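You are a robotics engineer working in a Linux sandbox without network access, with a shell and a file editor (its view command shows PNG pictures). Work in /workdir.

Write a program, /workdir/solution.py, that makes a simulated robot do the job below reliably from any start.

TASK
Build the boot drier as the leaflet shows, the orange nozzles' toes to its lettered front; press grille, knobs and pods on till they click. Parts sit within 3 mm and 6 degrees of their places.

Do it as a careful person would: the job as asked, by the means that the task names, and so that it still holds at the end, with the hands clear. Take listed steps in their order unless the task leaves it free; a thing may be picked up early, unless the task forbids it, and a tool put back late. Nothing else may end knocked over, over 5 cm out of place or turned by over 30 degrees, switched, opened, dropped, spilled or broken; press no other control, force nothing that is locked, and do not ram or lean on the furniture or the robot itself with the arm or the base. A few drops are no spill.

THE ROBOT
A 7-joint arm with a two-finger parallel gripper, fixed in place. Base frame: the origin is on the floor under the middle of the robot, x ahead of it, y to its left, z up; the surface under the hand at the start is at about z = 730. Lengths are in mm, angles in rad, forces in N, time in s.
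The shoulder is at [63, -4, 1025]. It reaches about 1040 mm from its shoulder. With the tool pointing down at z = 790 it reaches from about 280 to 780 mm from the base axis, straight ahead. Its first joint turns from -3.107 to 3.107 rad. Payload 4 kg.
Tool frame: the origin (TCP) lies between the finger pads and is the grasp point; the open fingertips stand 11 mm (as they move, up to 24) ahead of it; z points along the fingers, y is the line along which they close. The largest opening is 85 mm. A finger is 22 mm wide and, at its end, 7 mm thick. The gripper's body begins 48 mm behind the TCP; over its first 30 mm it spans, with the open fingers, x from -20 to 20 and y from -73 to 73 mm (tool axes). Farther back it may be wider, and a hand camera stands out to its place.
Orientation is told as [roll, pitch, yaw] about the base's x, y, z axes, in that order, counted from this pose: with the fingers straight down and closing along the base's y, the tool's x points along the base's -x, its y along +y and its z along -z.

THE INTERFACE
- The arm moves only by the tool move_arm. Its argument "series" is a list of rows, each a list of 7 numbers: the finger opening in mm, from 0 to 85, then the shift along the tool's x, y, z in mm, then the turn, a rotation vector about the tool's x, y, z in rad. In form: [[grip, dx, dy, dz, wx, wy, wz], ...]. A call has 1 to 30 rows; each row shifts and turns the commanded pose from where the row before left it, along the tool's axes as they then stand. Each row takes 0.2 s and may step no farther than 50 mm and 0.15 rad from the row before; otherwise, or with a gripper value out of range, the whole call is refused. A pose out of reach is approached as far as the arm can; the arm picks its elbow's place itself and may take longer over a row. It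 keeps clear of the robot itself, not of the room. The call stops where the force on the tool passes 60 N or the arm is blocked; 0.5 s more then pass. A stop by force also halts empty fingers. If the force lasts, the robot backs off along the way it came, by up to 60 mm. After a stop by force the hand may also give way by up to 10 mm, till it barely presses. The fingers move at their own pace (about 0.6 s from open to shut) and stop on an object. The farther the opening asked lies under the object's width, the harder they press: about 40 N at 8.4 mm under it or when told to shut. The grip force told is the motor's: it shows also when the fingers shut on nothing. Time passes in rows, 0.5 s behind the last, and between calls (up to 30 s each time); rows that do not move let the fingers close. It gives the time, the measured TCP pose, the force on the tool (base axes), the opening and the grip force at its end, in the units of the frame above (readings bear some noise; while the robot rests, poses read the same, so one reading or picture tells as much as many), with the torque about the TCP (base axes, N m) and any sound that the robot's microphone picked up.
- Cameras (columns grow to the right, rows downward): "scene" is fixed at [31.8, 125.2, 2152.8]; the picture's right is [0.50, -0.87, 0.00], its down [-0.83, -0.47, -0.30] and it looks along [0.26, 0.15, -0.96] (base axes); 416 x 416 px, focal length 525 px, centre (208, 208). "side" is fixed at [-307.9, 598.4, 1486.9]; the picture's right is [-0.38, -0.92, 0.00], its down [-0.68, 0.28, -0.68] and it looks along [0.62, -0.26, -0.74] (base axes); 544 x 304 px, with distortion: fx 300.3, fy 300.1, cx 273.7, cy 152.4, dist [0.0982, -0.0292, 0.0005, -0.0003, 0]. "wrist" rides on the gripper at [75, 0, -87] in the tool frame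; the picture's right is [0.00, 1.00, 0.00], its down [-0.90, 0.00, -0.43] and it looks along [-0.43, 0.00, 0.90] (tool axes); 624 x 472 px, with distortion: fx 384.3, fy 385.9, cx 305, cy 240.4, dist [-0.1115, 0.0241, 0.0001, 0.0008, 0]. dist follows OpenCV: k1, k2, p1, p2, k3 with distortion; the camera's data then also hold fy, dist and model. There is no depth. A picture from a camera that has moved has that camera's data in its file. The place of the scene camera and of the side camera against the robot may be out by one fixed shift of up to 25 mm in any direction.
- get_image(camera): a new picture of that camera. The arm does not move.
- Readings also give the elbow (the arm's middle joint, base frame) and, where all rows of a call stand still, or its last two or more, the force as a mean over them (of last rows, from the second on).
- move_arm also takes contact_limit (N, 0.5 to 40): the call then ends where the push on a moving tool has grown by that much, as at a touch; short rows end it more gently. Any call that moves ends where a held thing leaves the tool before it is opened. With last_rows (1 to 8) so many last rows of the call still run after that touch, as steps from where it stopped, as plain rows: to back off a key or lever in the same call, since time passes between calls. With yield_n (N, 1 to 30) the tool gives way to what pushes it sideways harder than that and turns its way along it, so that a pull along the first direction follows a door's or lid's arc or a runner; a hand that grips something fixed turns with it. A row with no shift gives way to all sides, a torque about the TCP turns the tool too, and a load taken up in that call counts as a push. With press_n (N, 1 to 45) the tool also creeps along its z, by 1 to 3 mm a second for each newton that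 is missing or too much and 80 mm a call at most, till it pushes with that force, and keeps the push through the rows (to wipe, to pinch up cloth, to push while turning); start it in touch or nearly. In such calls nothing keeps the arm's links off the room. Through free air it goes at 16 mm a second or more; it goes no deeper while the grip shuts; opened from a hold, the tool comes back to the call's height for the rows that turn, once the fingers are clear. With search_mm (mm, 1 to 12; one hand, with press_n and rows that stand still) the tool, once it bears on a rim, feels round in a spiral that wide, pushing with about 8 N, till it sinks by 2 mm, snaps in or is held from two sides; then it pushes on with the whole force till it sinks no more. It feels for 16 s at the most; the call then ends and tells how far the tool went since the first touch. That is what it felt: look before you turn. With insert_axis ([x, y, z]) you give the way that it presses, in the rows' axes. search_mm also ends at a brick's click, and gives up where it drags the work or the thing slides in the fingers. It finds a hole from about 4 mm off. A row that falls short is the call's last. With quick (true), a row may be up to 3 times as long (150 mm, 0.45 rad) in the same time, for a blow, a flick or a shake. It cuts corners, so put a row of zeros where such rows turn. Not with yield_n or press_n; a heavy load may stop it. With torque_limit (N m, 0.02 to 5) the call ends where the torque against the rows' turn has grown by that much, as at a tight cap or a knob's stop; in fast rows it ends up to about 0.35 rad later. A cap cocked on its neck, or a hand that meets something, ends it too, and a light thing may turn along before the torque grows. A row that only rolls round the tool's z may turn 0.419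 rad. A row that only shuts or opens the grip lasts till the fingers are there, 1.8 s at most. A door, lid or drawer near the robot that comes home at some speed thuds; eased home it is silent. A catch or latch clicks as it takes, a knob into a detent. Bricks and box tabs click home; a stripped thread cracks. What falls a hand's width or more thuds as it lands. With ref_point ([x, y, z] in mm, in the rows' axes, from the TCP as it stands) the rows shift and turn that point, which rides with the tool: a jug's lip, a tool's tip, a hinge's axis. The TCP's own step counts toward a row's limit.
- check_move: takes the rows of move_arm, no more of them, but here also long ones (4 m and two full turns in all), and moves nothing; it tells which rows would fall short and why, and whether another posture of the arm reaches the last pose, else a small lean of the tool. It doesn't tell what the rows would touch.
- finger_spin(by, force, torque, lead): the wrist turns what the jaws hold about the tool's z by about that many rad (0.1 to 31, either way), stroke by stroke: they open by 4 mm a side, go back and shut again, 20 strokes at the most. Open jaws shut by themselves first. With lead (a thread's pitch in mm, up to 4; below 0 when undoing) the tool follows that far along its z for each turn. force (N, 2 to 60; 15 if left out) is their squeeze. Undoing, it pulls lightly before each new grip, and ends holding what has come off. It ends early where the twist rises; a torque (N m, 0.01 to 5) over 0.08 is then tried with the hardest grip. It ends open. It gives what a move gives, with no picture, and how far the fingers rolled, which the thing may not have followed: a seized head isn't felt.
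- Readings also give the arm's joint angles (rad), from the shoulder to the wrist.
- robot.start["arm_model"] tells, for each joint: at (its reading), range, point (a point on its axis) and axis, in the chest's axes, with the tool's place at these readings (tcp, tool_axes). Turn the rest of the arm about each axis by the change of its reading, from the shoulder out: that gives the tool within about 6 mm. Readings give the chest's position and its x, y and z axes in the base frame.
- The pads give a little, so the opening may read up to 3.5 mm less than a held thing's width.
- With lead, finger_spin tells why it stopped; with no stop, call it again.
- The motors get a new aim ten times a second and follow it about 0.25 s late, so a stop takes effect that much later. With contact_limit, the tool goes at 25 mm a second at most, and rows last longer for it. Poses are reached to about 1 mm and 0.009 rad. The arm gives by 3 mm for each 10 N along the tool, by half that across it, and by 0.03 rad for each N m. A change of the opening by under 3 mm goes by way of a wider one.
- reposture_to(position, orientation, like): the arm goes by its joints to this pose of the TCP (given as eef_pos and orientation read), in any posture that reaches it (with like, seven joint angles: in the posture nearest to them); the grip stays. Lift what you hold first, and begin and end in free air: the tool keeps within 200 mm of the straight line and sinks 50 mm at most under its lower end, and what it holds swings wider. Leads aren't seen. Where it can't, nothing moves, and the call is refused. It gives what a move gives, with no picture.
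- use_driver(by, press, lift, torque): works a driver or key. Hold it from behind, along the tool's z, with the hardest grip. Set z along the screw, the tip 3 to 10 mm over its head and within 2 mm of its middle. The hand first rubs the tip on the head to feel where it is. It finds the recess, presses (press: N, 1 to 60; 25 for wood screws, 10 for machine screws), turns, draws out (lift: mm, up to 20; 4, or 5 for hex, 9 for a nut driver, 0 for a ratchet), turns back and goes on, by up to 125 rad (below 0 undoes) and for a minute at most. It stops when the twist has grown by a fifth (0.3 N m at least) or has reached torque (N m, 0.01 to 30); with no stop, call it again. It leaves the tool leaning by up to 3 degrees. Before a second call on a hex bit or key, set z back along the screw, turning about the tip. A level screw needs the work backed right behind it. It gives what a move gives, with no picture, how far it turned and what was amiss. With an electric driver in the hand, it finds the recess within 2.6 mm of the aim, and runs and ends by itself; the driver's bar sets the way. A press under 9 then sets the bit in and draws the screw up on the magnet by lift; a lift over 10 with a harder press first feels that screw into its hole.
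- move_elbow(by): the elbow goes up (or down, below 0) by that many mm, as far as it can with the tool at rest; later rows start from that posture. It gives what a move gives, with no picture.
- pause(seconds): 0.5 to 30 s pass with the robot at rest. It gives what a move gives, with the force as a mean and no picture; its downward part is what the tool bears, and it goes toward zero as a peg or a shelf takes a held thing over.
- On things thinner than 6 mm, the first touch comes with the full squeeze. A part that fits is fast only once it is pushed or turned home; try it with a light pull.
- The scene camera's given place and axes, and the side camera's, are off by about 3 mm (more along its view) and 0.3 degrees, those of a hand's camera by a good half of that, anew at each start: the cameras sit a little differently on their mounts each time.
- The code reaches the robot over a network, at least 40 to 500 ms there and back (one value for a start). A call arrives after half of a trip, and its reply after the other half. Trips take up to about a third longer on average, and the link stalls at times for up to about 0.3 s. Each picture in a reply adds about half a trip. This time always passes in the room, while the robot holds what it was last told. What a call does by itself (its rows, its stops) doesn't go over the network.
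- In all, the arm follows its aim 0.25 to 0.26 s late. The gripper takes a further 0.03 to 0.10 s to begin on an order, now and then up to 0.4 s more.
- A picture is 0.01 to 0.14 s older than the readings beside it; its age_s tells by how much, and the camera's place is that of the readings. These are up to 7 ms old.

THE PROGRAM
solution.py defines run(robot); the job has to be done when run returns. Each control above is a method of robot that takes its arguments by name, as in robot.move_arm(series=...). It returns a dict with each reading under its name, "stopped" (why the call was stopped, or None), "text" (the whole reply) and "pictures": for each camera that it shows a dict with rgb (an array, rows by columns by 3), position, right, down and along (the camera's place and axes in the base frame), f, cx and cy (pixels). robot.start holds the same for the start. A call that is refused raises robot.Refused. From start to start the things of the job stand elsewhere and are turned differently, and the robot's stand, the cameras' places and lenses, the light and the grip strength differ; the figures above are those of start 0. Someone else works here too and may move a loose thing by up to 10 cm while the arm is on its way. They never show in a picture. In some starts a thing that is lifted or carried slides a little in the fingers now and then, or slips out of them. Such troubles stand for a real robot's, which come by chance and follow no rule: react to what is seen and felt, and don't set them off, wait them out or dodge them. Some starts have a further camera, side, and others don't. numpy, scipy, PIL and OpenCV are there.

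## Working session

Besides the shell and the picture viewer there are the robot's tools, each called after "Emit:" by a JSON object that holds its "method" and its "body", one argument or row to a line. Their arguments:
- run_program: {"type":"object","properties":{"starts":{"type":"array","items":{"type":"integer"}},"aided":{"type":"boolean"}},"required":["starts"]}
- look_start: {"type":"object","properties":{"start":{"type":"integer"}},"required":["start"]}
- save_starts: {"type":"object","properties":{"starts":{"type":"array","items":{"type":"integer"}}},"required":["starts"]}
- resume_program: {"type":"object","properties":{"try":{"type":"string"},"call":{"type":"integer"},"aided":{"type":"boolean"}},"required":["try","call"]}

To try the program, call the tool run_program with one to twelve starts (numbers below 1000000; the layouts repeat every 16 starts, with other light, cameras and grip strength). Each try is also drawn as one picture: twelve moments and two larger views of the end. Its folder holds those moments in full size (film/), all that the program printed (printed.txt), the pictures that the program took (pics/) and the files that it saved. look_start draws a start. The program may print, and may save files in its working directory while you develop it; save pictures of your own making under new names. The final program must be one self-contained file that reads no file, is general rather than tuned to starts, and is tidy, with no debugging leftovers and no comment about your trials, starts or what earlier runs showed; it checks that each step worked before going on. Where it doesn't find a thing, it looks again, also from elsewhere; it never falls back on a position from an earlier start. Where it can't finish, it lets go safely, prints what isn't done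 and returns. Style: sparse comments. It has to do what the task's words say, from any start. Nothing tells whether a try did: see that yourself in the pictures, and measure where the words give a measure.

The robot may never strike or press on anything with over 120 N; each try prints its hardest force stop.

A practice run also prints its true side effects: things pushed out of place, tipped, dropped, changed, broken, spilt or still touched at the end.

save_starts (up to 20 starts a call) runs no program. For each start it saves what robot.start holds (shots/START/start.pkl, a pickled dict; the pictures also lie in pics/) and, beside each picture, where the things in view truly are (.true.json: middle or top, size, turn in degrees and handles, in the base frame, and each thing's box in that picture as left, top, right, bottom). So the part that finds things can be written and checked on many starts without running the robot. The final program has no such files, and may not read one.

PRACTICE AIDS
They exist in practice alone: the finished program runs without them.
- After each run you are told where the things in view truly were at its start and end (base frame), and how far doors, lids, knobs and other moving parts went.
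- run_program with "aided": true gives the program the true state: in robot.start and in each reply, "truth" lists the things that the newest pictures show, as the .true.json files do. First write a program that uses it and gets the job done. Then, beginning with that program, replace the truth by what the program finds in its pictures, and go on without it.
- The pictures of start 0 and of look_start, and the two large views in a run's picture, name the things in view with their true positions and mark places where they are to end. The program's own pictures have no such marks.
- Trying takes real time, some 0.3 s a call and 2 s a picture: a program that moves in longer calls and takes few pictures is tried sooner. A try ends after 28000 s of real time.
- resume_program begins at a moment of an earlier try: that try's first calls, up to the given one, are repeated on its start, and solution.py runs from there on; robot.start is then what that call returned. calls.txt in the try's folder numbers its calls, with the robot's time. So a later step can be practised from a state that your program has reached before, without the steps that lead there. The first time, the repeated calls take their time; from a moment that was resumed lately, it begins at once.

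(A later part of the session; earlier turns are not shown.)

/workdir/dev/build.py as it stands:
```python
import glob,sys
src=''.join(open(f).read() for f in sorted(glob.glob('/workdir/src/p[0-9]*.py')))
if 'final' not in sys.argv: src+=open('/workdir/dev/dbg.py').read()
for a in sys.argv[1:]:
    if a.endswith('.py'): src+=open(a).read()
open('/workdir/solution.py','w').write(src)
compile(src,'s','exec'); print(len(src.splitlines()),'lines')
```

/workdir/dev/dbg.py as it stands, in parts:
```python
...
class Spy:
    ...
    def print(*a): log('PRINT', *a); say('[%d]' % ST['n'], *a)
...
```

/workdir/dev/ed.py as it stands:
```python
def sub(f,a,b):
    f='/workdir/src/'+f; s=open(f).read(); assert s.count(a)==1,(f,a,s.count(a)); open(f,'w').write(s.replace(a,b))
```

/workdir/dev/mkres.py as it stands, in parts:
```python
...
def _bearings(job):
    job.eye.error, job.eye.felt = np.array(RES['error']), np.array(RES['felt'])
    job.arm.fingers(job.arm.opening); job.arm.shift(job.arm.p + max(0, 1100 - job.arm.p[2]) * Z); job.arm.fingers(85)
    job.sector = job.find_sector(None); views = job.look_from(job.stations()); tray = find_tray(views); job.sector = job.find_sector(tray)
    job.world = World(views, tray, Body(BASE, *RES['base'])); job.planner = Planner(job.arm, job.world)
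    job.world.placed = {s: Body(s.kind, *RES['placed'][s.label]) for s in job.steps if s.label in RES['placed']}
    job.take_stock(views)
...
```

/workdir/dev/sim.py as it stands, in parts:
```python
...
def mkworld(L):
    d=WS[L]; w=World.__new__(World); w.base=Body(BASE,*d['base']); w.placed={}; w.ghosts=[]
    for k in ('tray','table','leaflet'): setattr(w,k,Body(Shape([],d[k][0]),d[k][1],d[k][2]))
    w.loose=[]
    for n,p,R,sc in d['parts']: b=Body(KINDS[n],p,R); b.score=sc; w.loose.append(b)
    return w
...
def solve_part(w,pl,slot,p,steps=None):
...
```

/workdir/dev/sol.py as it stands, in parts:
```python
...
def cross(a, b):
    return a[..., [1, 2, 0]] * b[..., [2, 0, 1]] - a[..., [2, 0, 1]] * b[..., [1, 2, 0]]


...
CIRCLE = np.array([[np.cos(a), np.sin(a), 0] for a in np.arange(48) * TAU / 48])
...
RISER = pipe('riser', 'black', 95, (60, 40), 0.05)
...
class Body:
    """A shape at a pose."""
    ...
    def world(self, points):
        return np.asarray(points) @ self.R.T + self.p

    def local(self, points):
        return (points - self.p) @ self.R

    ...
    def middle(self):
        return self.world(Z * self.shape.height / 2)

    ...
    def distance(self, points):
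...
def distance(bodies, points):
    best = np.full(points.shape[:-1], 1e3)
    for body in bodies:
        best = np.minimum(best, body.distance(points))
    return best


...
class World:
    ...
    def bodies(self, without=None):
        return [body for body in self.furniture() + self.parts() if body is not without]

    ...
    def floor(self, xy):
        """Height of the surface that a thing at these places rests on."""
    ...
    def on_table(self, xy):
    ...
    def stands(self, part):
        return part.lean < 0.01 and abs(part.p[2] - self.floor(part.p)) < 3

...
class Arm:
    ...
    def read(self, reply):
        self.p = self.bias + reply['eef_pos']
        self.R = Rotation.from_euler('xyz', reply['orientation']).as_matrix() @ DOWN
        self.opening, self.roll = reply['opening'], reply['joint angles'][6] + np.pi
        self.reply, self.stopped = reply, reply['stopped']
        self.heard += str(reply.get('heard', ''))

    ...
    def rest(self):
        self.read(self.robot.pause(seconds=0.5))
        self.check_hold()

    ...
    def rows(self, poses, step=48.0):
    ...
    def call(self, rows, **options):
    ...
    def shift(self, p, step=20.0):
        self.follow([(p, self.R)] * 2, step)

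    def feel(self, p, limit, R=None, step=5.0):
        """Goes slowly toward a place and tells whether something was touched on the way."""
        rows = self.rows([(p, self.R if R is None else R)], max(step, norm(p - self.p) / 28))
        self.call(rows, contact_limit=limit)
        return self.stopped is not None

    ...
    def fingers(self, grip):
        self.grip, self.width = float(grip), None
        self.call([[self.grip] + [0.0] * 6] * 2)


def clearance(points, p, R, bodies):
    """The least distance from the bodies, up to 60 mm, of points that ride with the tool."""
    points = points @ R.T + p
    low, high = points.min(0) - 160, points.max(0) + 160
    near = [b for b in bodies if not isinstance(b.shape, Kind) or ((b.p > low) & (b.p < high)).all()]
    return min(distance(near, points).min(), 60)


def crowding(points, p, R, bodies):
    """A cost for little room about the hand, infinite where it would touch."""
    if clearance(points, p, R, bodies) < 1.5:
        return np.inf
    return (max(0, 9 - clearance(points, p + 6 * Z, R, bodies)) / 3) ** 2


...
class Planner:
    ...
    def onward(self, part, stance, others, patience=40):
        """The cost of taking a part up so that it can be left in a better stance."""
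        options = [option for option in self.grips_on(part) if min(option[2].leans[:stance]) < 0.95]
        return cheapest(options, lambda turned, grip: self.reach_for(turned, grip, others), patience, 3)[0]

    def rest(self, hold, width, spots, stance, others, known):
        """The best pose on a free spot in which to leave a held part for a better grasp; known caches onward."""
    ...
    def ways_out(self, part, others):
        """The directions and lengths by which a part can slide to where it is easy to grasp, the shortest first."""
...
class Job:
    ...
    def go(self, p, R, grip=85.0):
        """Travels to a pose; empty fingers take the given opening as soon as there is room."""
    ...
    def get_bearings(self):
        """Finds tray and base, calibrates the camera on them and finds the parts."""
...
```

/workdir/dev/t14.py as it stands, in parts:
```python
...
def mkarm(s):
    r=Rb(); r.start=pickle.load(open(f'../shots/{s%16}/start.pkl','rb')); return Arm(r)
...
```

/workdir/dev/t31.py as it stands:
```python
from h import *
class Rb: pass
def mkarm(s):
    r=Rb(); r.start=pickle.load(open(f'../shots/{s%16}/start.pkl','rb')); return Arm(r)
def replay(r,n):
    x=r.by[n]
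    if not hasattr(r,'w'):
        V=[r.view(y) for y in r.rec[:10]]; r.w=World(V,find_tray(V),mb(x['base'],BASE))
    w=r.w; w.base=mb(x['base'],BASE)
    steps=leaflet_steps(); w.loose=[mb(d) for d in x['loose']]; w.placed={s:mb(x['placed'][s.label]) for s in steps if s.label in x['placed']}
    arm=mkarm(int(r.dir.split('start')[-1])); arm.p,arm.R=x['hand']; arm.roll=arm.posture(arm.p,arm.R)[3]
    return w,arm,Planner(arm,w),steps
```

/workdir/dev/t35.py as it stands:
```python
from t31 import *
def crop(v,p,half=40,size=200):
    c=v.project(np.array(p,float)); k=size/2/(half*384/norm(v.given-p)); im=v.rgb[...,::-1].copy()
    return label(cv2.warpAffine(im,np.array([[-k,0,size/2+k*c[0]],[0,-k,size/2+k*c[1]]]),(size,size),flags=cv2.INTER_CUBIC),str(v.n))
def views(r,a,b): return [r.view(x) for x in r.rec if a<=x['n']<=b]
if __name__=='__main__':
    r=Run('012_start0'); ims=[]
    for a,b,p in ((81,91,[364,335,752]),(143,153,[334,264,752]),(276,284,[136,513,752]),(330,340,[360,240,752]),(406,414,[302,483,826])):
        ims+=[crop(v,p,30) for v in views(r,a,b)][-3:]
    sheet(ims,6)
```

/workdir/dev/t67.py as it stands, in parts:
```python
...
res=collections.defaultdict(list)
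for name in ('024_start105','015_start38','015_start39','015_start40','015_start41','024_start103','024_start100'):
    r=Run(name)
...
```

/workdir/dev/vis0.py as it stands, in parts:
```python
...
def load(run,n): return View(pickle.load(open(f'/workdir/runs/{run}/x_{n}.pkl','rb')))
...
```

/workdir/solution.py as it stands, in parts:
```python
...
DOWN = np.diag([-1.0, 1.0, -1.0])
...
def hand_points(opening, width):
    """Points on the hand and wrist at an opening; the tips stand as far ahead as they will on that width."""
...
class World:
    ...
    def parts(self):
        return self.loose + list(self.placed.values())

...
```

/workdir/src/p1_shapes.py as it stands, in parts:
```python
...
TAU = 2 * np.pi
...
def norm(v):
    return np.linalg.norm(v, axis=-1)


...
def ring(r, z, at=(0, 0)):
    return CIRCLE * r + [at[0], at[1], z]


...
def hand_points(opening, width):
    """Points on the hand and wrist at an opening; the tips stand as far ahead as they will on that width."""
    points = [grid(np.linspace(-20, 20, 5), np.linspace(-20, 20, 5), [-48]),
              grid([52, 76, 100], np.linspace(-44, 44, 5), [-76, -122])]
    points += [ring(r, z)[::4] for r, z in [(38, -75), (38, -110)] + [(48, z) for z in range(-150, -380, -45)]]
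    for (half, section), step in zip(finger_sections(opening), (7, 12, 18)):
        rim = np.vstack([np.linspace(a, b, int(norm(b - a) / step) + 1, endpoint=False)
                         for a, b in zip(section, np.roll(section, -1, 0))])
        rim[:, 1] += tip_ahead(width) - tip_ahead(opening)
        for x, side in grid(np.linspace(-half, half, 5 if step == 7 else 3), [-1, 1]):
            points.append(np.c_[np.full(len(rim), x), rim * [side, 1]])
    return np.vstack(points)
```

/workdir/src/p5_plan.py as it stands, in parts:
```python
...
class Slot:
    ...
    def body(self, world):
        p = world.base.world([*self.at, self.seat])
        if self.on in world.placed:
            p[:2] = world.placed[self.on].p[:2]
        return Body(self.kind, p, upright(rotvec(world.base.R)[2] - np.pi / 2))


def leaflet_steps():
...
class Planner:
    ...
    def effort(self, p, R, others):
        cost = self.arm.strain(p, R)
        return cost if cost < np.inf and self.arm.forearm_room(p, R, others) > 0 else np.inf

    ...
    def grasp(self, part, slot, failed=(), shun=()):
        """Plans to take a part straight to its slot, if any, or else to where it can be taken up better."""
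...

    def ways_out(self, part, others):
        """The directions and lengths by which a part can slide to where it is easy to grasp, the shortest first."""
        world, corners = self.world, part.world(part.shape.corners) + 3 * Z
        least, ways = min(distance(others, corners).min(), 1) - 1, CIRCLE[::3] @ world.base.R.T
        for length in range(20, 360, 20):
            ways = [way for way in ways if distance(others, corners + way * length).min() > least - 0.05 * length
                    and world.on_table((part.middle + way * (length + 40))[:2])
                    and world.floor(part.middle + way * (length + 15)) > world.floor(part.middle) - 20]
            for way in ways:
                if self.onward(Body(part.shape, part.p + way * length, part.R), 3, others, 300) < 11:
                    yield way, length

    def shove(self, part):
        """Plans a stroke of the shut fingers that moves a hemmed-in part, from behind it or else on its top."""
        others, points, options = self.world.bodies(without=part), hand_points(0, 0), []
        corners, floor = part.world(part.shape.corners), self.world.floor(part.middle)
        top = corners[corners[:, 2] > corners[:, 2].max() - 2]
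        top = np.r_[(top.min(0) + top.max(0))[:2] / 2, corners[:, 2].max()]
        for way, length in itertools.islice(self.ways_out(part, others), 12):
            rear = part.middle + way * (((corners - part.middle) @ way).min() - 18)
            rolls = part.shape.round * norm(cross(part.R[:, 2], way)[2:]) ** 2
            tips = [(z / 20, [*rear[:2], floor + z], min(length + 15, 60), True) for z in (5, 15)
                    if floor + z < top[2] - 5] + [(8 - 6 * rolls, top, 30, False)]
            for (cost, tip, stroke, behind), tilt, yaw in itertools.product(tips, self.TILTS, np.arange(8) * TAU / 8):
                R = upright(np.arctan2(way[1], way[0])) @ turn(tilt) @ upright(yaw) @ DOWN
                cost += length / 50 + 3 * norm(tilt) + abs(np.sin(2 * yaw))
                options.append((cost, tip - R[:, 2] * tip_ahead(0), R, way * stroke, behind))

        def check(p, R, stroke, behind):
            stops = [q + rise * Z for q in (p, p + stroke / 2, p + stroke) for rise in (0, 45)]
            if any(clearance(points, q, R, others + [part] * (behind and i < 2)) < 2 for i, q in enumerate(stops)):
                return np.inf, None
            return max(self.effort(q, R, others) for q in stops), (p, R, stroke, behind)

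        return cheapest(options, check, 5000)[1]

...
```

Emit:
{"method": "resume_program", "body": {
  "try": "024_start104",
  "call": 466,
  "aided": true
}}

```text
start 104: the program ran to its end; ended at 1610 s after 398 calls; force stops 0; side effects: none; picture: runs/025_start104/film.png
truly, at the start (base frame, mm): black riser pipe middle [298.0, 636.0, 789.0], turned -45.0 degrees; drip cup middle [103.0, 400.0, 750.0], turned 114.0 degrees; black riser pipe middle [199.0, 735.0, 789.0], turned -45.0 degrees; drip cup middle [18.0, 548.0, 750.0], turned -45.0 degrees; grey extension pipe middle [252.0, 565.0, 779.0], turned -35.0 degrees; boot nozzle middle [103.0, 642.0, 775.0], turned -45.0 degrees; cone nozzle middle [190.0, 622.0, 783.0], turned -45.0 degrees; black riser pipe middle [590.0, 247.0, 789.0], turned 122.0 degrees; drip cup middle [334.0, 195.0, 750.0], turned -135.0 degrees; black riser pipe middle [785.0, 115.0, 777.0], turned 101.0 degrees; drip cup middle [524.0, 52.0, 750.0], turned 90.0 degrees; grey extension pipe middle [833.0, 262.0, 748.0], turned 142.0 degrees; boot nozzle middle [650.0, 96.0, 775.0], turned -45.0 degrees; cone nozzle middle [629.0, 183.0, 783.0], turned -45.0 degrees; air filter middle [196.0, 456.0, 751.0], turned 140.0 degrees; scent pod middle [311.0, 352.0, 758.0], turned -114.0 degrees
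truly, at the end (base frame, mm): black riser pipe middle [436.0, 599.0, 748.0], turned 45.0 degrees; drip cup middle [103.0, 400.0, 750.0], turned 114.0 degrees; black riser pipe middle [512.0, 406.0, 844.0], turned 45.0 degrees; drip cup middle [18.0, 548.0, 750.0], turned -45.0 degrees; grey extension pipe middle [252.0, 565.0, 779.0], turned -35.0 degrees; boot nozzle middle [103.0, 642.0, 775.0], turned -45.0 degrees; cone nozzle middle [190.0, 622.0, 783.0], turned -45.0 degrees; black riser pipe middle [412.0, 504.0, 844.0], turned 126.0 degrees; drip cup middle [334.0, 195.0, 750.0], turned -135.0 degrees; black riser pipe middle [301.0, 484.0, 844.0], turned 63.0 degrees; drip cup middle [524.0, 52.0, 750.0], turned 90.0 degrees; grey extension pipe middle [833.0, 262.0, 748.0], turned 142.0 degrees; boot nozzle middle [650.0, 96.0, 775.0], turned -45.0 degrees; cone nozzle middle [629.0, 183.0, 783.0], turned -45.0 degrees; air filter middle [428.0, 421.0, 806.0], turned 133.0 degrees; scent pod middle [364.0, 562.0, 813.0], turned -174.0 degrees
[57] front right riser: the riser is out of reach
[97] front right riser: the riser is out of reach
[196] front right riser: the riser is out of reach
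[236] front right riser: the riser is out of reach
[276] front right riser: the riser is out of reach
[316] front right riser: the riser is out of reach
[356] front right riser: the riser is out of reach
[396] front right riser: the riser is out of reach
[396] Stopped: too many setbacks
[398] Not done: front right riser, rear left cup, rear right cup, front left cup, front right cup, left extension, right extension, left cone, right cone, left boot, right boot.
calls 398 sim 1610 cpu 217
```

```bash
cd /workdir/dev; grep -vE "onpost|base 10" ../runs/025_start104/log.txt | cut -c1-200 | head -50; cat > t70.py <<'E'
from sim import *
r=Run('025_start104'); x=[y for y in r.rec if y['n']<=57][-1]; w,arm,pl,steps=replay(r,x['n']); p=[q for q in w.loose if q.shape is RISER and q.lean>1][0]
others=w.bodies(without=p); c=p.world(RISER.corners)+3*Z
print('least',distance(others,c).min(), w.on_table(p.middle[:2]), w.leaflet.local(p.middle), w.base.local(p.middle))
for s in (-1,1):
    way=w.base.R[:,0]*s
    print([(L,round(distance(others,c+way*L).min()),bool(w.on_table((p.middle+way*(L+40))[:2])),round(pl.onward(Body(RISER,p.p+way*L,p.R),3,others,300),1)) for L in range(20,360,40)])
print([((w.base.R.T@a).round(1),b) for a,b in itertools.islice(pl.ways_out(p,others),12)])
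E
python t70.py | sed 's/np.float64//g'
```

```text
35 831s stock 11 of 11 ['extension p[807.7 234.8 751.4] lean94.9 yaw137.7 sc0.97', 'riser p[458.1 572.9 751.2] lean93.9 yaw48.2 sc0.92']
35 831s == front right riser
44 859s  examine riser p[458.1 572.9 751.2] lean93.9 yaw48.2 sc0.92 -> riser p[458.5 573.  750.8] lean93.4 yaw47.5 sc0.77
44 859s  NO PLAN riser p[458.5 573.  750.8] lean93.4 yaw47.5 sc0.77
44 859s  SHOVE riser p[458.5 573.  750.8] lean93.4 yaw47.5 sc0.77 (array([ 21., -21.,  -0.]), False)
47 882s    . {'contact_limit': 6} [469.1, 558.0, 816.7] F [0.8, 0.5, 1.2] op 0.1  stopped in row 7: the force on the tool changed by as much as was asked; the commanded pose now lies on the ro 
48 883s == front right riser
57 898s  examine riser p[458.8 573.2 750.8] lean93.4 yaw47.5 sc0.00 -> riser p[458.5 573.1 750.3] lean93.2 yaw47.5 sc0.78
57 898s  NO PLAN riser p[458.5 573.1 750.3] lean93.2 yaw47.5 sc0.78
57 898s  SHOVE riser p[458.5 573.1 750.3] lean93.2 yaw47.5 sc0.78 None
57 898s  MAKE ROOM False
57 898s PRINT front right riser: the riser is out of reach
58 914s  SURVEY
88 955s stock 11 of 11 ['extension p[807.2 234.6 752.4] lean95.0 yaw137.6 sc0.96', 'riser p[458.1 572.9 751.1] lean93.8 yaw48.3 sc0.86']
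88 955s == front right riser
97 973s  examine riser p[458.1 572.9 751.1] lean93.8 yaw48.3 sc0.86 -> riser p[458.5 573.2 750.3] lean93.3 yaw47.5 sc0.77
97 973s  NO PLAN riser p[458.5 573.2 750.3] lean93.3 yaw47.5 sc0.77
97 973s  SHOVE riser p[458.5 573.2 750.3] lean93.3 yaw47.5 sc0.77 None
97 973s  MAKE ROOM False
97 973s PRINT front right riser: the riser is out of reach
98 989s  SURVEY
128 1030s stock 11 of 11 ['extension p[807.2 234.5 752.5] lean94.9 yaw137.7 sc0.96', 'riser p[458.3 572.8 751. ] lean93.6 yaw48.1 sc0.88']
128 1030s == front right riser
137 1048s  examine riser p[458.3 572.8 751. ] lean93.6 yaw48.1 sc0.88 -> riser p[458.5 573.1 750.5] lean93.3 yaw47.6 sc0.75
137 1048s  NO PLAN riser p[458.5 573.1 750.5] lean93.3 yaw47.6 sc0.75
137 1048s  MAKE ROOM False
137 1048s  SHOVE riser p[458.5 573.1 750.5] lean93.3 yaw47.6 sc0.75 (array([ 21., -21.,  -0.]), False)
140 1070s    . {'contact_limit': 6} [468.1, 557.6, 817.1] F [0.7, 0.9, 1.1] op 0.0  stopped in row 7: the force on the tool changed by as much as was asked; the commanded pose now lies on the ro 
141 1072s == front right riser
150 1087s  examine riser p[458.2 573.  750.5] lean93.3 yaw47.6 sc0.00 -> riser p[458.6 573.1 750.7] lean93.1 yaw47.5 sc0.79
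150 1087s  NO PLAN riser p[458.6 573.1 750.7] lean93.1 yaw47.5 sc0.79
150 1087s  SHOVE riser p[458.6 573.1 750.7] lean93.1 yaw47.5 sc0.79 (array([ 21., -21.,  -0.]), False)
154 1112s    . {'contact_limit': 4} [469.0, 559.3, 792.2] F [0.0, -0.1, 1.0] op 0.0  stopped in row 7: the force on the tool changed by as much as was asked; the commanded pose now lies on the ro 
155 1115s    . {'press_n': 6} [489.4, 541.5, 791.9] F [-1.4, 1.7, 6.0] op 0.0   t: 1115.3|eef_pos: [489.4, 541.5, 791.9]|orientation: [-0.159, 0.159, -2.368]|ft_force: [-1.4, 1.7, 6.0]|moment: [0.02, 
156 1117s == front right riser
165 1131s  examine riser p[471.  563.3 750.7] lean93.1 yaw47.5 sc0.00 -> riser p[480.7 558.4 750.9] lean93.2 yaw47.6 sc0.85
165 1131s  NO PLAN riser p[480.7 558.4 750.9] lean93.2 yaw47.6 sc0.85
165 1131s  SHOVE riser p[480.7 558.4 750.9] lean93.2 yaw47.6 sc0.85 (array([-42.,  42.,   0.]), True)
171 1161s == front right riser
180 1174s  examine riser p[441.8 597.3 750.9] lean93.2 yaw47.6 sc0.00 -> riser p[441.8 595.5 750. ] lean92.6 yaw46.6 sc0.86
180 1174s  NO PLAN riser p[441.8 595.5 750. ] lean92.6 yaw46.6 sc0.86
180 1174s  SHOVE riser p[441.8 595.5 750. ] lean92.6 yaw46.6 sc0.86 (array([-42.,  42.,   0.]), True)
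186 1204s == front right riser
196 1221s  examine riser p[402.9 634.9 750. ] lean92.6 yaw46.6 sc0.00 -> riser p[401.8 632.6 750.4] lean92.8 yaw46.9 sc0.85
196 1221s  NO PLAN riser p[401.8 632.6 750.4] lean92.8 yaw46.9 sc0.85
196 1221s  MAKE ROOM False
196 1221s  SHOVE riser p[401.8 632.6 750.4] lean92.8 yaw46.9 sc0.85 None
196 1221s PRINT front right riser: the riser is out of reach
197 1235s  SURVEY
227 1276s stock 11 of 11 ['extension p[807.2 234.8 752.2] lean94.8 yaw137.7 sc0.95', 'riser p[401.8 633.  748.9] lean91.7 yaw46.9 sc0.91']
least 1.6093466041731972 True [-64.95   5.41  26.31] [-37.93 131.02 -49.51]
[(20, 2, True, inf), (60, 2, True, inf), (100, 2, True, inf), (140, 2, True, inf), (180, 2, True, inf), (220, 2, True, inf), (260, 2, True, inf), (300, 2, True, inf), (340, 2, True, inf)]
[(20, 2, True, inf), (60, 2, True, inf), (100, 2, True, inf), (140, 2, True, inf), (180, 2, True, inf), (220, 2, True, inf), (260, 2, True, inf), (300, 2, True, (5.2)), (340, 2, True, inf)]
[(array([ 1., -0.,  0.]), 280), (array([ 1., -0.,  0.]), 300), (array([ 1., -0.,  0.]), 320)]
```

```bash
cd /workdir/dev; python - <<'E'
from ed import sub
s=open('/workdir/src/p5_plan.py').read()
a=s.index('    def ways_out(self'); b=s.index('    def shove(')
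s=s[:a]+'''    def ways_out(self, part, others):
        """The directions and lengths by which a part can slide to where it is easy to grasp, the shortest first."""
        world, corners = self.world, part.world(part.shape.corners) + 3 * Z
        least, ways = min(distance(others, corners).min(), 1) - 1, CIRCLE[::3] @ world.base.R.T

        def handy(shift):
            return self.onward(Body(part.shape, part.p + shift, part.R), 3, others, 300) < 11

        for length in range(20, 460, 20):
            ways = [way for way in ways if distance(others, corners + way * length).min() > least - 0.05 * length
                    and world.on_table((part.middle + way * (length + 40))[:2])
                    and world.floor(part.middle + way * (length + 15)) > world.floor(part.middle) - 20]
            yield from ((way, length) for way in ways if handy(way * length) and handy(way * length * 1.1))

'''+s[b:]
open('/workdir/src/p5_plan.py','w').write(s)
sub('p5_plan.py','''            stops = [q + rise * Z for q in (p, p + stroke / 2, p + stroke) for rise in (0, 45)]
            if any(clearance(points, q, R, others + [part] * (behind and i < 2)) < 2 for i, q in enumerate(stops)):
                return np.inf, None
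            return max(self.effort(q, R, others) for q in stops), (p, R, stroke, behind)
''','''            cost = 0
            for share, rise in itertools.product((0, 0.5, 1), (0, 20, 45)):
                q = p + share * stroke + rise * Z
                cost = max(cost, self.effort(q, R, others) + crowding(points, q, R, others))
                if cost == np.inf or (behind and not share and clearance(points, q, R, [part]) < 2):
                    return np.inf, None
            return cost, (p, R, stroke, behind)
''')
E
cat > t69.py <<'E'
from sim import *
for name,n in (('025_start104',57),('025_start104',196),('024_start105',462))[int(sys.argv[1])::2]:
    r=Run(name); x=[y for y in r.rec if y['n']<=n][-1]; w,arm,pl,steps=replay(r,x['n']); p=[q for q in w.loose if q.shape is RISER and q.lean>1][0]
    t=time.time(); m=w.base.local(p.middle).round(); ok,out,q=solve_part(w,pl,[s for s in steps if s not in w.placed][0],p,steps); print(name,m,w.base.local(q.middle).round(),ok,out,time.time()-t,flush=True)
E
timeout 560 python t69.py 0 > o1.txt & timeout 560 python t69.py 1; wait; cat o1.txt
```

```text
025_start104 [-121.  134.  -50.] [-274. -128.   -8.] True ['push60', 'push60', 'l93 c28 t18', 'l10 c14 t55', 'seat c0 t0'] 36.518038272857666
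025_start104 [-38. 131. -50.] [-284. -139.   -8.] True ['drag', 'push60', 'push60', 'push60', 'push60', 'push55', 'l93 c28 t4', 'l10 c16 t33', 'seat c0 t0'] 97.33195424079895
024_start105 [101. 132. -49.] [ 279. -131.   -8.] True ['push60', 'push35', 'l93 c25 t2', 'l10 c14 t40', 'seat c0 t0'] 35.433693170547485
```

```bash
cd /workdir; python dev/build.py dev/x_res.py
```

```text
1995 lines
```

Emit:
{"method": "resume_program", "body": {
  "try": "024_start104",
  "call": 466,
  "aided": true
}}

```text
start 104: the program ran to its end; ended at 1716 s after 357 calls; force stops 0; side effects: none; picture: runs/026_start104/film.png
truly, at the start (base frame, mm): black riser pipe middle [298.0, 636.0, 789.0], turned -45.0 degrees; drip cup middle [103.0, 400.0, 750.0], turned 114.0 degrees; black riser pipe middle [199.0, 735.0, 789.0], turned -45.0 degrees; drip cup middle [18.0, 548.0, 750.0], turned -45.0 degrees; grey extension pipe middle [252.0, 565.0, 779.0], turned -35.0 degrees; boot nozzle middle [103.0, 642.0, 775.0], turned -45.0 degrees; cone nozzle middle [190.0, 622.0, 783.0], turned -45.0 degrees; black riser pipe middle [590.0, 247.0, 789.0], turned 122.0 degrees; drip cup middle [334.0, 195.0, 750.0], turned -135.0 degrees; black riser pipe middle [785.0, 115.0, 777.0], turned 101.0 degrees; drip cup middle [524.0, 52.0, 750.0], turned 90.0 degrees; grey extension pipe middle [833.0, 262.0, 748.0], turned 142.0 degrees; boot nozzle middle [650.0, 96.0, 775.0], turned -45.0 degrees; cone nozzle middle [629.0, 183.0, 783.0], turned -45.0 degrees; air filter middle [196.0, 456.0, 751.0], turned 140.0 degrees; scent pod middle [311.0, 352.0, 758.0], turned -114.0 degrees
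truly, at the end (base frame, mm): black riser pipe middle [456.0, 581.0, 748.0], turned 44.0 degrees; drip cup middle [103.0, 400.0, 750.0], turned 114.0 degrees; black riser pipe middle [512.0, 406.0, 844.0], turned 45.0 degrees; drip cup middle [18.0, 548.0, 750.0], turned -45.0 degrees; grey extension pipe middle [252.0, 565.0, 779.0], turned -35.0 degrees; boot nozzle middle [103.0, 642.0, 775.0], turned -45.0 degrees; cone nozzle middle [190.0, 622.0, 783.0], turned -45.0 degrees; black riser pipe middle [412.0, 504.0, 844.0], turned 127.0 degrees; drip cup middle [334.0, 195.0, 750.0], turned -135.0 degrees; black riser pipe middle [301.0, 484.0, 844.0], turned 63.0 degrees; drip cup middle [524.0, 52.0, 750.0], turned 90.0 degrees; grey extension pipe middle [833.0, 262.0, 748.0], turned 142.0 degrees; boot nozzle middle [650.0, 96.0, 775.0], turned -45.0 degrees; cone nozzle middle [629.0, 183.0, 783.0], turned -45.0 degrees; scent pod middle [364.0, 562.0, 813.0], turned -174.0 degrees; heat knob middle [353.0, 414.0, 806.0], turned -72.0 degrees
[151] front right riser: the riser is out of reach
[191] front right riser: the riser is out of reach
[324] front right riser: the riser is out of reach
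[355] Stopped: too many setbacks
[357] Not done: front right riser, rear left cup, rear right cup, front left cup, front right cup, left extension, right extension, left cone, right cone, left boot, right boot.
calls 357 sim 1716 cpu 332
```

```bash
cd /workdir; grep -E "SHOVE|PRINT|plan| \. |MAKE" runs/026_start104/log.txt | cut -c1-170 | head -40; python dev/mkres.py 024_start105 462 1; python dev/build.py dev/x_res.py
```

```text
44 859s  SHOVE riser p[458.7 573.1 750.8] lean93.3 yaw47.4 sc0.79 (array([ 21., -21.,  -0.]), False)
47 884s    . {'contact_limit': 6} [470.1, 557.0, 816.5] F [0.2, -0.3, 0.0] op 0.0  stopped in row 7: the force on the tool changed by as much as was asked; the commanded 
57 901s  SHOVE riser p[458.5 573.2 750.6] lean93.2 yaw47.5 sc0.78 (array([ 21., -21.,  -0.]), False)
60 928s    . {'contact_limit': 6} [469.8, 558.3, 815.0] F [-0.3, 0.1, 0.4] op 0.0  stopped in row 7: the force on the tool changed by as much as was asked; the commanded 
70 945s  SHOVE riser p[458.4 573.3 750.7] lean93.2 yaw47.5 sc0.76 (array([ 21., -21.,  -0.]), False)
73 971s    . {'contact_limit': 6} [468.4, 559.6, 814.4] F [1.3, 0.3, 2.2] op 0.0  stopped in row 8: the force on the tool changed by as much as was asked; the commanded p
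83 988s  MAKE ROOM False
83 988s  SHOVE riser p[458.7 573.  750.5] lean93.0 yaw47.6 sc0.78 (array([ 21., -21.,  -0.]), False)
86 1013s    . {'contact_limit': 6} [469.1, 558.5, 814.9] F [0.8, -0.3, 0.1] op 0.0  stopped in row 8: the force on the tool changed by as much as was asked; the commanded
96 1030s  SHOVE riser p[458.7 573.3 750.8] lean93.4 yaw47.5 sc0.77 (array([ 21., -21.,  -0.]), False)
99 1056s    . {'contact_limit': 6} [468.6, 557.8, 816.2] F [0.4, -0.2, 1.0] op 0.0  stopped in row 7: the force on the tool changed by as much as was asked; the commanded
109 1073s  SHOVE riser p[458.4 573.2 750.6] lean93.2 yaw47.5 sc0.76 (array([ 21., -21.,  -0.]), False)
112 1099s    . {'contact_limit': 6} [468.9, 558.2, 816.7] F [0.0, 0.1, -0.2] op 0.0  stopped in row 7: the force on the tool changed by as much as was asked; the commande
122 1116s  SHOVE riser p[458.5 573.3 750.9] lean93.4 yaw47.4 sc0.78 (array([ 21., -21.,  -0.]), False)
125 1143s    . {'contact_limit': 6} [468.8, 558.1, 816.8] F [1.0, -0.4, 0.8] op 0.0  stopped in row 8: the force on the tool changed by as much as was asked; the commande
135 1160s  MAKE ROOM False
135 1160s  SHOVE riser p[458.3 572.6 748. ] lean86.5 yaw47.8 sc0.77 (array([-42.,  42.,   0.]), True)
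151 1206s  SHOVE riser p[423.2 612.7 750.2] lean92.9 yaw48.1 sc0.85 None
151 1206s  MAKE ROOM False
151 1206s PRINT front right riser: the riser is out of reach
191 1281s  SHOVE riser p[423.4 612.8 750.1] lean92.9 yaw48.0 sc0.83 None
191 1281s  MAKE ROOM False
191 1281s PRINT front right riser: the riser is out of reach
231 1356s  SHOVE riser p[423.2 612.8 751.4] lean93.6 yaw50.8 sc0.85 (array([ 42., -42.,  -0.]), True)
246 1405s  MAKE ROOM False
246 1405s  SHOVE riser p[459.7 575.4 750.4] lean92.8 yaw51.8 sc0.83 (array([-42.,  42.,   0.]), True)
262 1456s  SHOVE riser p[421.9 614.1 750.8] lean93.3 yaw50.7 sc0.86 (array([ 42., -42.,  -0.]), True)
277 1505s  SHOVE riser p[460.1 577.1 749.6] lean92.3 yaw49.8 sc0.87 (array([-42.,  42.,   0.]), True)
293 1555s  SHOVE riser p[421.1 615.  750.9] lean93.3 yaw50.7 sc0.87 (array([ 42., -42.,  -0.]), True)
308 1603s  MAKE ROOM False
308 1603s  SHOVE riser p[460.2 576.8 749.7] lean92.3 yaw50.0 sc0.86 (array([-42.,  42.,   0.]), True)
324 1653s  SHOVE riser p[421.6 614.2 750.4] lean93.2 yaw50.4 sc0.86 None
324 1653s  MAKE ROOM False
324 1653s PRINT front right riser: the riser is out of reach
355 1710s PRINT Stopped: too many setbacks
357 1716s PRINT Not done: front right riser, rear left cup, rear right cup, front left cup, front right cup, left extension, right extension, left cone, right cone, left 
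462 examine/close_views/look_from front right riser
1995 lines
```

Emit:
{"method": "resume_program", "body": {
  "try": "024_start105",
  "call": 462,
  "aided": true
}}

```text
start 105: the program ran to its end; ended at 686 s after 2 calls; force stops 0; side effects: none; picture: runs/027_start105/film.png
truly, at the start (base frame, mm): black riser pipe middle [168.0, 482.0, 789.0], turned 41.0 degrees; drip cup middle [226.0, 627.0, 750.0], turned 146.0 degrees; black riser pipe middle [164.0, 771.0, 789.0], turned -45.0 degrees; drip cup middle [-18.0, 583.0, 750.0], turned -45.0 degrees; grey extension pipe middle [214.0, 721.0, 779.0], turned -45.0 degrees; boot nozzle middle [68.0, 678.0, 775.0], turned -45.0 degrees; cone nozzle middle [155.0, 657.0, 783.0], turned -45.0 degrees; black riser pipe middle [726.0, 268.0, 789.0], turned -100.0 degrees; drip cup middle [248.0, 322.0, 750.0], turned 69.0 degrees; black riser pipe middle [513.0, 66.0, 789.0], turned 123.0 degrees; drip cup middle [742.0, 138.0, 738.0], turned -9.0 degrees; grey extension pipe middle [690.0, 351.0, 767.0], turned -6.0 degrees; boot nozzle middle [614.0, 131.0, 775.0], turned -45.0 degrees; cone nozzle middle [592.0, 227.0, 783.0], turned 166.0 degrees; air filter middle [140.0, 549.0, 751.0], turned -45.0 degrees; scent pod middle [214.0, 418.0, 758.0], turned -42.0 degrees
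truly, at the end (base frame, mm): black riser pipe middle [377.0, 539.0, 844.0], turned 100.0 degrees; drip cup middle [226.0, 627.0, 750.0], turned 146.0 degrees; black riser pipe middle [476.0, 440.0, 844.0], turned 38.0 degrees; drip cup middle [-18.0, 583.0, 750.0], turned -45.0 degrees; grey extension pipe middle [214.0, 721.0, 779.0], turned -45.0 degrees; boot nozzle middle [68.0, 678.0, 775.0], turned -45.0 degrees; cone nozzle middle [155.0, 657.0, 783.0], turned -45.0 degrees; black riser pipe middle [558.0, 478.0, 749.0], turned 36.0 degrees; drip cup middle [248.0, 322.0, 750.0], turned 69.0 degrees; black riser pipe middle [265.0, 520.0, 844.0], turned -14.0 degrees; drip cup middle [742.0, 138.0, 738.0], turned -9.0 degrees; grey extension pipe middle [690.0, 351.0, 767.0], turned -6.0 degrees; boot nozzle middle [614.0, 131.0, 775.0], turned -45.0 degrees; cone nozzle middle [592.0, 227.0, 783.0], turned 166.0 degrees; air filter middle [393.0, 456.0, 806.0], turned -52.0 degrees; scent pod middle [329.0, 597.0, 813.0], turned -162.0 degrees
[1] Stopped: 85.2 is not a number from 0 to 85
[1] Not done: blue knob, red knob, filter, left pod, right pod, grille, rear left riser, rear right riser, front left riser, front right riser, rear left cup, rear right cup, front left cup, front right cup, left extension, right extension, left cone, right cone, left boot, right boot.
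calls 1 sim 686 cpu 0
```

```bash
cd /workdir; grep -E "SHOVE|PRINT|plan| \. |MAKE" runs/027_start105/log.txt | cut -c1-170 | head -40; python dev/build.py final
```

```text
1 686s PRINT Stopped: 85.2 is not a number from 0 to 85
1 686s PRINT Not done: blue knob, red knob, filter, left pod, right pod, grille, rear left riser, rear right riser, front left riser, front right riser, rear left cup, re
1900 lines
```

```bash
cd /workdir; tail -5 solution.py; wc -l solution.py; cd dev; cat > t66.py <<'E'
from t35 import *
r=Run('026_start104'); q=pickle.load(open(r.dir+'/q.pkl','rb'))
for n in (47,60,73,86,112):
    x=[y for y in r.rec if y['n']<=n][-1]; w,arm,pl,steps=replay(r,x['n'])
    row=q[q[:,0]==n][0]; p=row[11:14]+x['hand'][0]-x['read'][0]; R=Rotation.from_euler('xyz',row[14:17]).as_matrix()@DOWN
    P=hand_points(0,0); W=P@R.T+p
    out=[]
    for name,b in [('table',w.table),('tray',w.tray),('base',w.base),('leaf',w.leaflet)]+[(b.shape.name,b) for b in w.parts()]:
        d=b.distance(W)
        if d.min()<25: out.append((name,float(round(d.min(),1)),P[d.argmin()].round(),w.base.local(W[d.argmin()]).round()))
    print(n,w.base.local(p).round(1),'z',(w.base.R.T@R[:,2]).round(2),'x',(w.base.R.T@R[:,0]).round(2)); [print('    ',o) for o in out]
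E
python t66.py
```

```text
            stage()
        except Exception as trouble:
            print('Stopped:', trouble)
    left = ', '.join(slot.label for slot in job.todo())
    print(f'Not done: {left}.' if left else 'The boot drier is built.')
1900 solution.py
47 [-66.7 126.   18.8] z [-0.16  0.15 -0.98] x [0.01 0.99 0.15]
     ('riser', 21.9, array([-6.,  7., 24.]), array([-64., 124.,  -7.]))
     ('riser', 17.4, array([-38.,   0., -75.]), array([-55.,  77.,  86.]))
60 [-68.1 126.6  17.5] z [-0.15  0.15 -0.98] x [0.01 0.99 0.15]
     ('leaf', 23.9, array([100.,  44., -76.]), array([-12., 215., 100.]))
     ('riser', 20.4, array([-6.,  7., 24.]), array([-65., 125.,  -8.]))
     ('riser', 17.3, array([-38.,   0., -75.]), array([-57.,  78.,  85.]))
73 [-70.  126.4  16.9] z [-0.15  0.15 -0.98] x [0.01 0.99 0.15]
     ('leaf', 23.5, array([100.,  44., -76.]), array([-14., 215.,  99.]))
     ('riser', 20.0, array([-6.,  7., 24.]), array([-67., 125.,  -9.]))
     ('riser', 16.5, array([-38.,   0., -75.]), array([-59.,  78.,  85.]))
86 [-68.2 126.3  17.3] z [-0.16  0.15 -0.98] x [0.01 0.99 0.15]
     ('leaf', 24.3, array([100.,  44., -76.]), array([-11., 214., 100.]))
     ('riser', 20.4, array([-6.,  7., 24.]), array([-65., 125.,  -8.]))
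     ('riser', 17.0, array([-38.,   0., -75.]), array([-57.,  77.,  85.]))
112 [-68.7 125.9  18.9] z [-0.15  0.16 -0.98] x [0.01 0.99 0.16]
     ('riser', 21.9, array([-6.,  7., 24.]), array([-66., 124.,  -7.]))
     ('riser', 16.1, array([-38.,   0., -75.]), array([-58.,  77.,  86.]))
```

```bash
cd /workdir; sed -i 's/job.arm.fingers(job.arm.opening); /job.arm.grip = min(job.arm.opening, 85.0); /' dev/mkres.py; python dev/mkres.py 024_start104 466 1; python - <<'E'
import pickle,numpy as np
q=pickle.load(open('/workdir/runs/026_start104/q.pkl','rb')); row=q[q[:,0]==47][0]
open('/workdir/dev/x_exp.py','w').write('''
def _work(job):
    job.get_bearings(); arm = job.arm
    p, R = np.array(%r) + arm.bias, Rotation.from_euler('xyz', %r).as_matrix() @ DOWN
    for dx in (0, 12, -12):
        q = p + job.world.base.R[:, 0] * dx
        job.go(q + 30 * Z, R, 0); arm.fingers(0); arm.rest(); r0 = arm.reply
        hit = arm.feel(q - 15 * Z, 6)
        arm.call(arm.rows([(arm.p - 3 * Z, arm.R)] * 3)); arm.rest(); r = arm.reply
        F, M = np.array(r['ft_force']) - r0['ft_force'], np.array(r['moment']) - r0['moment']
        c = cross(F, M) / (F @ F) * 1000
        print(dx, hit, 'tcp', job.world.base.local(arm.p).round(), 'F tool', (F @ arm.R).round(1), 'F base', (F @ job.world.base.R).round(1), 'line pt tool', (c @ arm.R).round())
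        pickle.dump(job.robot.get_image(camera='side')['pictures'], open('x_side%%d.pkl' %% dx, 'wb')) if 'side' in job.robot.r.start.get('pictures', {}) else None
        arm.shift(arm.p + 40 * Z)
    arm.shift(arm.p + 60 * Z)
Job.work = _work
'''%(row[11:14].tolist(),row[14:17].tolist()))
E
python dev/build.py dev/x_res.py dev/x_exp.py
```

```text
466 examine/close_views/look_from front right riser
2011 lines
```

Emit:
{"method": "resume_program", "body": {
  "try": "024_start104",
  "call": 466,
  "aided": true
}}

```text
start 104: the program ran to its end; ended at 884 s after 58 calls; force stops 0; side effects: none; picture: runs/028_start104/film.png
truly, at the start (base frame, mm): black riser pipe middle [298.0, 636.0, 789.0], turned -45.0 degrees; drip cup middle [103.0, 400.0, 750.0], turned 114.0 degrees; black riser pipe middle [199.0, 735.0, 789.0], turned -45.0 degrees; drip cup middle [18.0, 548.0, 750.0], turned -45.0 degrees; grey extension pipe middle [252.0, 565.0, 779.0], turned -35.0 degrees; boot nozzle middle [103.0, 642.0, 775.0], turned -45.0 degrees; cone nozzle middle [190.0, 622.0, 783.0], turned -45.0 degrees; black riser pipe middle [590.0, 247.0, 789.0], turned 122.0 degrees; drip cup middle [334.0, 195.0, 750.0], turned -135.0 degrees; black riser pipe middle [785.0, 115.0, 777.0], turned 101.0 degrees; drip cup middle [524.0, 52.0, 750.0], turned 90.0 degrees; grey extension pipe middle [833.0, 262.0, 748.0], turned 142.0 degrees; boot nozzle middle [650.0, 96.0, 775.0], turned -45.0 degrees; cone nozzle middle [629.0, 183.0, 783.0], turned -45.0 degrees; air filter middle [196.0, 456.0, 751.0], turned 140.0 degrees; scent pod middle [311.0, 352.0, 758.0], turned -114.0 degrees
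truly, at the end (base frame, mm): black riser pipe middle [493.0, 540.0, 749.0], turned 45.0 degrees; drip cup middle [103.0, 400.0, 750.0], turned 114.0 degrees; black riser pipe middle [512.0, 406.0, 844.0], turned 45.0 degrees; drip cup middle [18.0, 548.0, 750.0], turned -45.0 degrees; grey extension pipe middle [252.0, 565.0, 779.0], turned -35.0 degrees; boot nozzle middle [103.0, 642.0, 775.0], turned -45.0 degrees; cone nozzle middle [190.0, 622.0, 783.0], turned -45.0 degrees; black riser pipe middle [412.0, 504.0, 844.0], turned 128.0 degrees; drip cup middle [334.0, 195.0, 750.0], turned -135.0 degrees; black riser pipe middle [301.0, 484.0, 844.0], turned 63.0 degrees; drip cup middle [524.0, 52.0, 750.0], turned 90.0 degrees; grey extension pipe middle [833.0, 262.0, 748.0], turned 142.0 degrees; boot nozzle middle [650.0, 96.0, 775.0], turned -45.0 degrees; cone nozzle middle [629.0, 183.0, 783.0], turned -45.0 degrees; scent pod middle [364.0, 562.0, 813.0], turned -174.0 degrees; heat knob middle [353.0, 414.0, 806.0], turned -72.0 degrees
[40] 0 True tcp [-64. 126.  16.] F tool [ 1.3  0.8 -3.7] F base [1.3 0.8 3.7] line pt tool [-79. -17. -31.]
[47] 12 False tcp [-55. 126.   2.] F tool [ 1.4 -0.8 -0.1] F base [-0.8  1.3  0.4] line pt tool [ 4.  8. -4.]
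[54] -12 True tcp [-79. 127.  19.] F tool [ 2.2 -1.8 -3. ] F base [-1.3  1.7  3.5] line pt tool [-67.   3. -50.]
[58] Not done: front right riser, rear left cup, rear right cup, front left cup, front right cup, left extension, right extension, left cone, right cone, left boot, right boot.
calls 58 sim 884 cpu 12
```

```bash
cd /workdir; python dev/build.py final; ls runs | tail -2; ls runs/028*/film
```

```text
1900 lines
027_start105
028_start104
00_786s.png
01_786s.png
02_792s.png
03_792s.png
04_792s.png
05_792s.png
06_848s.png
07_848s.png
08_848s.png
09_848s.png
10_884s.png
11_884s.png
```

```bash
cd /workdir; python - <<'E'
import cv2,numpy as np
ims=[cv2.imread(f) for f in ('runs/028_start104/film/06_848s.png','runs/028_start104/film/10_884s.png','start0/pics/000_side.png')]
print([i.shape for i in ims])
cv2.imwrite('v/a.png',np.hstack([cv2.resize(i,(int(i.shape[1]*480/i.shape[0]),480),interpolation=cv2.INTER_CUBIC) for i in ims[:2]]))
E
```

```text
[(400, 640, 3), (400, 640, 3), (304, 544, 3)]
```

View /workdir/v/a.png

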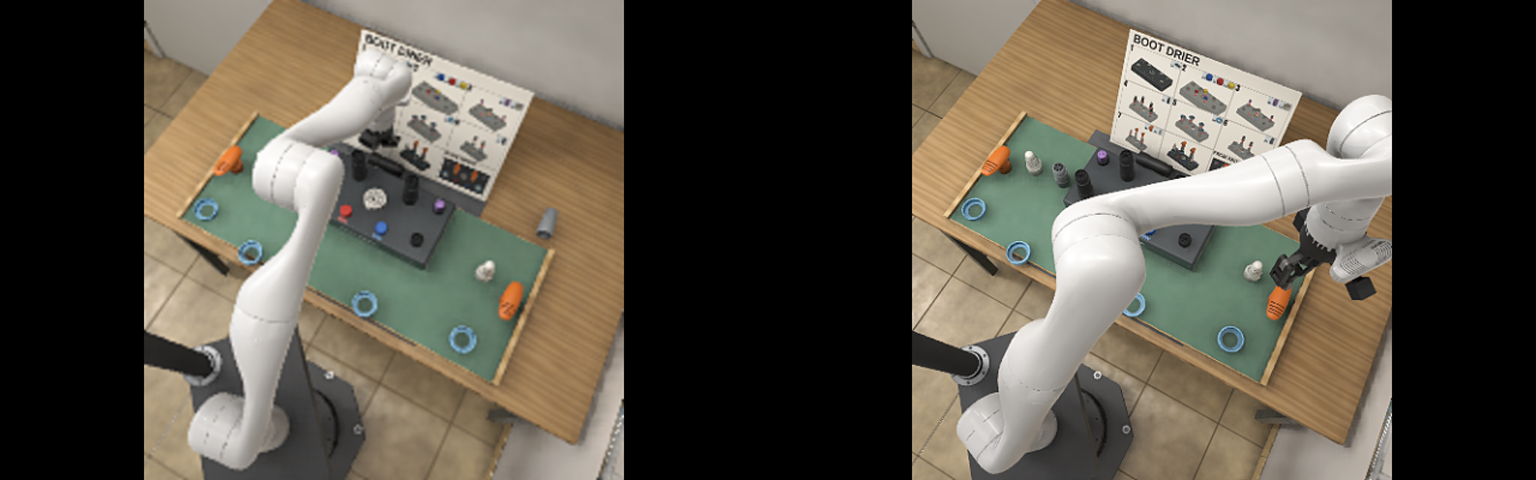

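```bash
cd /workdir/dev; python - <<'E'
from ed import sub
sub('p1_shapes.py','''    points += [ring(r, z)[::4] for r, z in [(38, -75), (38, -110)] + [(48, z) for z in range(-150, -380, -45)]]''',
'''    rings = [(38, -75), (56, -83), (56, -112)] + [(48, z) for z in range(-150, -380, -45)]
    points += [ring(r, z)[::3] for r, z in rings]''')
sub('p5_plan.py','''            for (cost, tip, stroke, behind), tilt, yaw in itertools.product(tips, self.TILTS, np.arange(8) * TAU / 8):''',
'''            for (cost, tip, stroke, behind), tilt, yaw in itertools.product(tips, tilts, np.arange(8) * TAU / 8):''')
sub('p5_plan.py','''        for way, length in itertools.islice(self.ways_out(part, others), 12):''','''        tilts = np.vstack([self.TILTS, CIRCLE[::6] * 0.11])
        for way, length in itertools.islice(self.ways_out(part, others), 12):''')
E
cat > nominal.py <<'E'
from sim import *
for L in range(int(sys.argv[1]),16,2):
    w=mkworld(L); arm=mkarm(L); pl=Planner(arm,w); steps=leaflet_steps(); notes=[]; t=time.time()
    for slot in steps:
        parts=sorted([p for p in w.loose if p.shape is slot.kind],key=lambda p:(not w.stands(p),norm(p.p-w.base.p))); plans=[]
        for p in parts:
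            plans.append((*pl.grasp(p,slot),p))
            if plans[-1][0]<9: break
        c,g,p=min(plans,key=lambda x:x[0])
        if g is None or not g.direct or c>6:
            ok,out,p=solve_part(w,pl,slot,p,steps); notes.append((slot.label,out))
        w.loose.remove(p); w.placed[slot]=slot.body(w)
    print(L,'%.0fs'%(time.time()-t),notes,flush=True)
E
timeout 560 python nominal.py 0 > o1.txt & timeout 560 python nominal.py 1 > o2.txt; wait; cat o1.txt o2.txt | sort -n
```

```text
0 9s []
1 10s []
2 7s []
3 20s [('right extension', ['l96 c23 t16', 'l12 c14 t44', 'seat c0 t0'])]
4 9s []
5 7s []
6 6s []
7 25s [('right extension', ['l96 c25 t32', 'l12 c14 t36', 'seat c1 t0'])]
8 16s [('right extension', ['l96 c23 t25', 'l12 c14 t44', 'seat c0 t0'])]
9 7s []
10 31s [('front right riser', ['l93 c25 t12', 'l10 c14 t33', 'seat c0 t0']), ('right extension', ['l96 c23 t3', 'l12 c15 t44', 'seat c0 t0'])]
11 9s []
12 8s []
13 8s []
14 5s []
15 24s [('right pod', ['l90 c23 t7', 'l16 c14 t37', 'seat c0 t0']), ('front right riser', ['l93 c23 t4', 'l10 c14 t40', 'seat c0 t0'])]
```

```bash
cd /workdir/dev; timeout 560 python t69.py 0 > o1.txt & timeout 560 python t69.py 1; wait; cat o1.txt
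```

```text
025_start104 [-121.  134.  -50.] [-274. -128.   -8.] True ['push60', 'push60', 'l93 c28 t18', 'l10 c14 t55', 'seat c0 t0'] 43.161624908447266
025_start104 [-38. 131. -50.] [-284. -139.   -8.] True ['push60', 'push60', 'push60', 'push60', 'push60', 'l93 c29 t4', 'l10 c16 t33', 'seat c0 t0'] 88.44969749450684
024_start105 [101. 132. -49.] [ 279. -131.   -8.] True ['push60', 'push35', 'l93 c26 t2', 'l10 c14 t40', 'seat c0 t0'] 39.60581612586975
```

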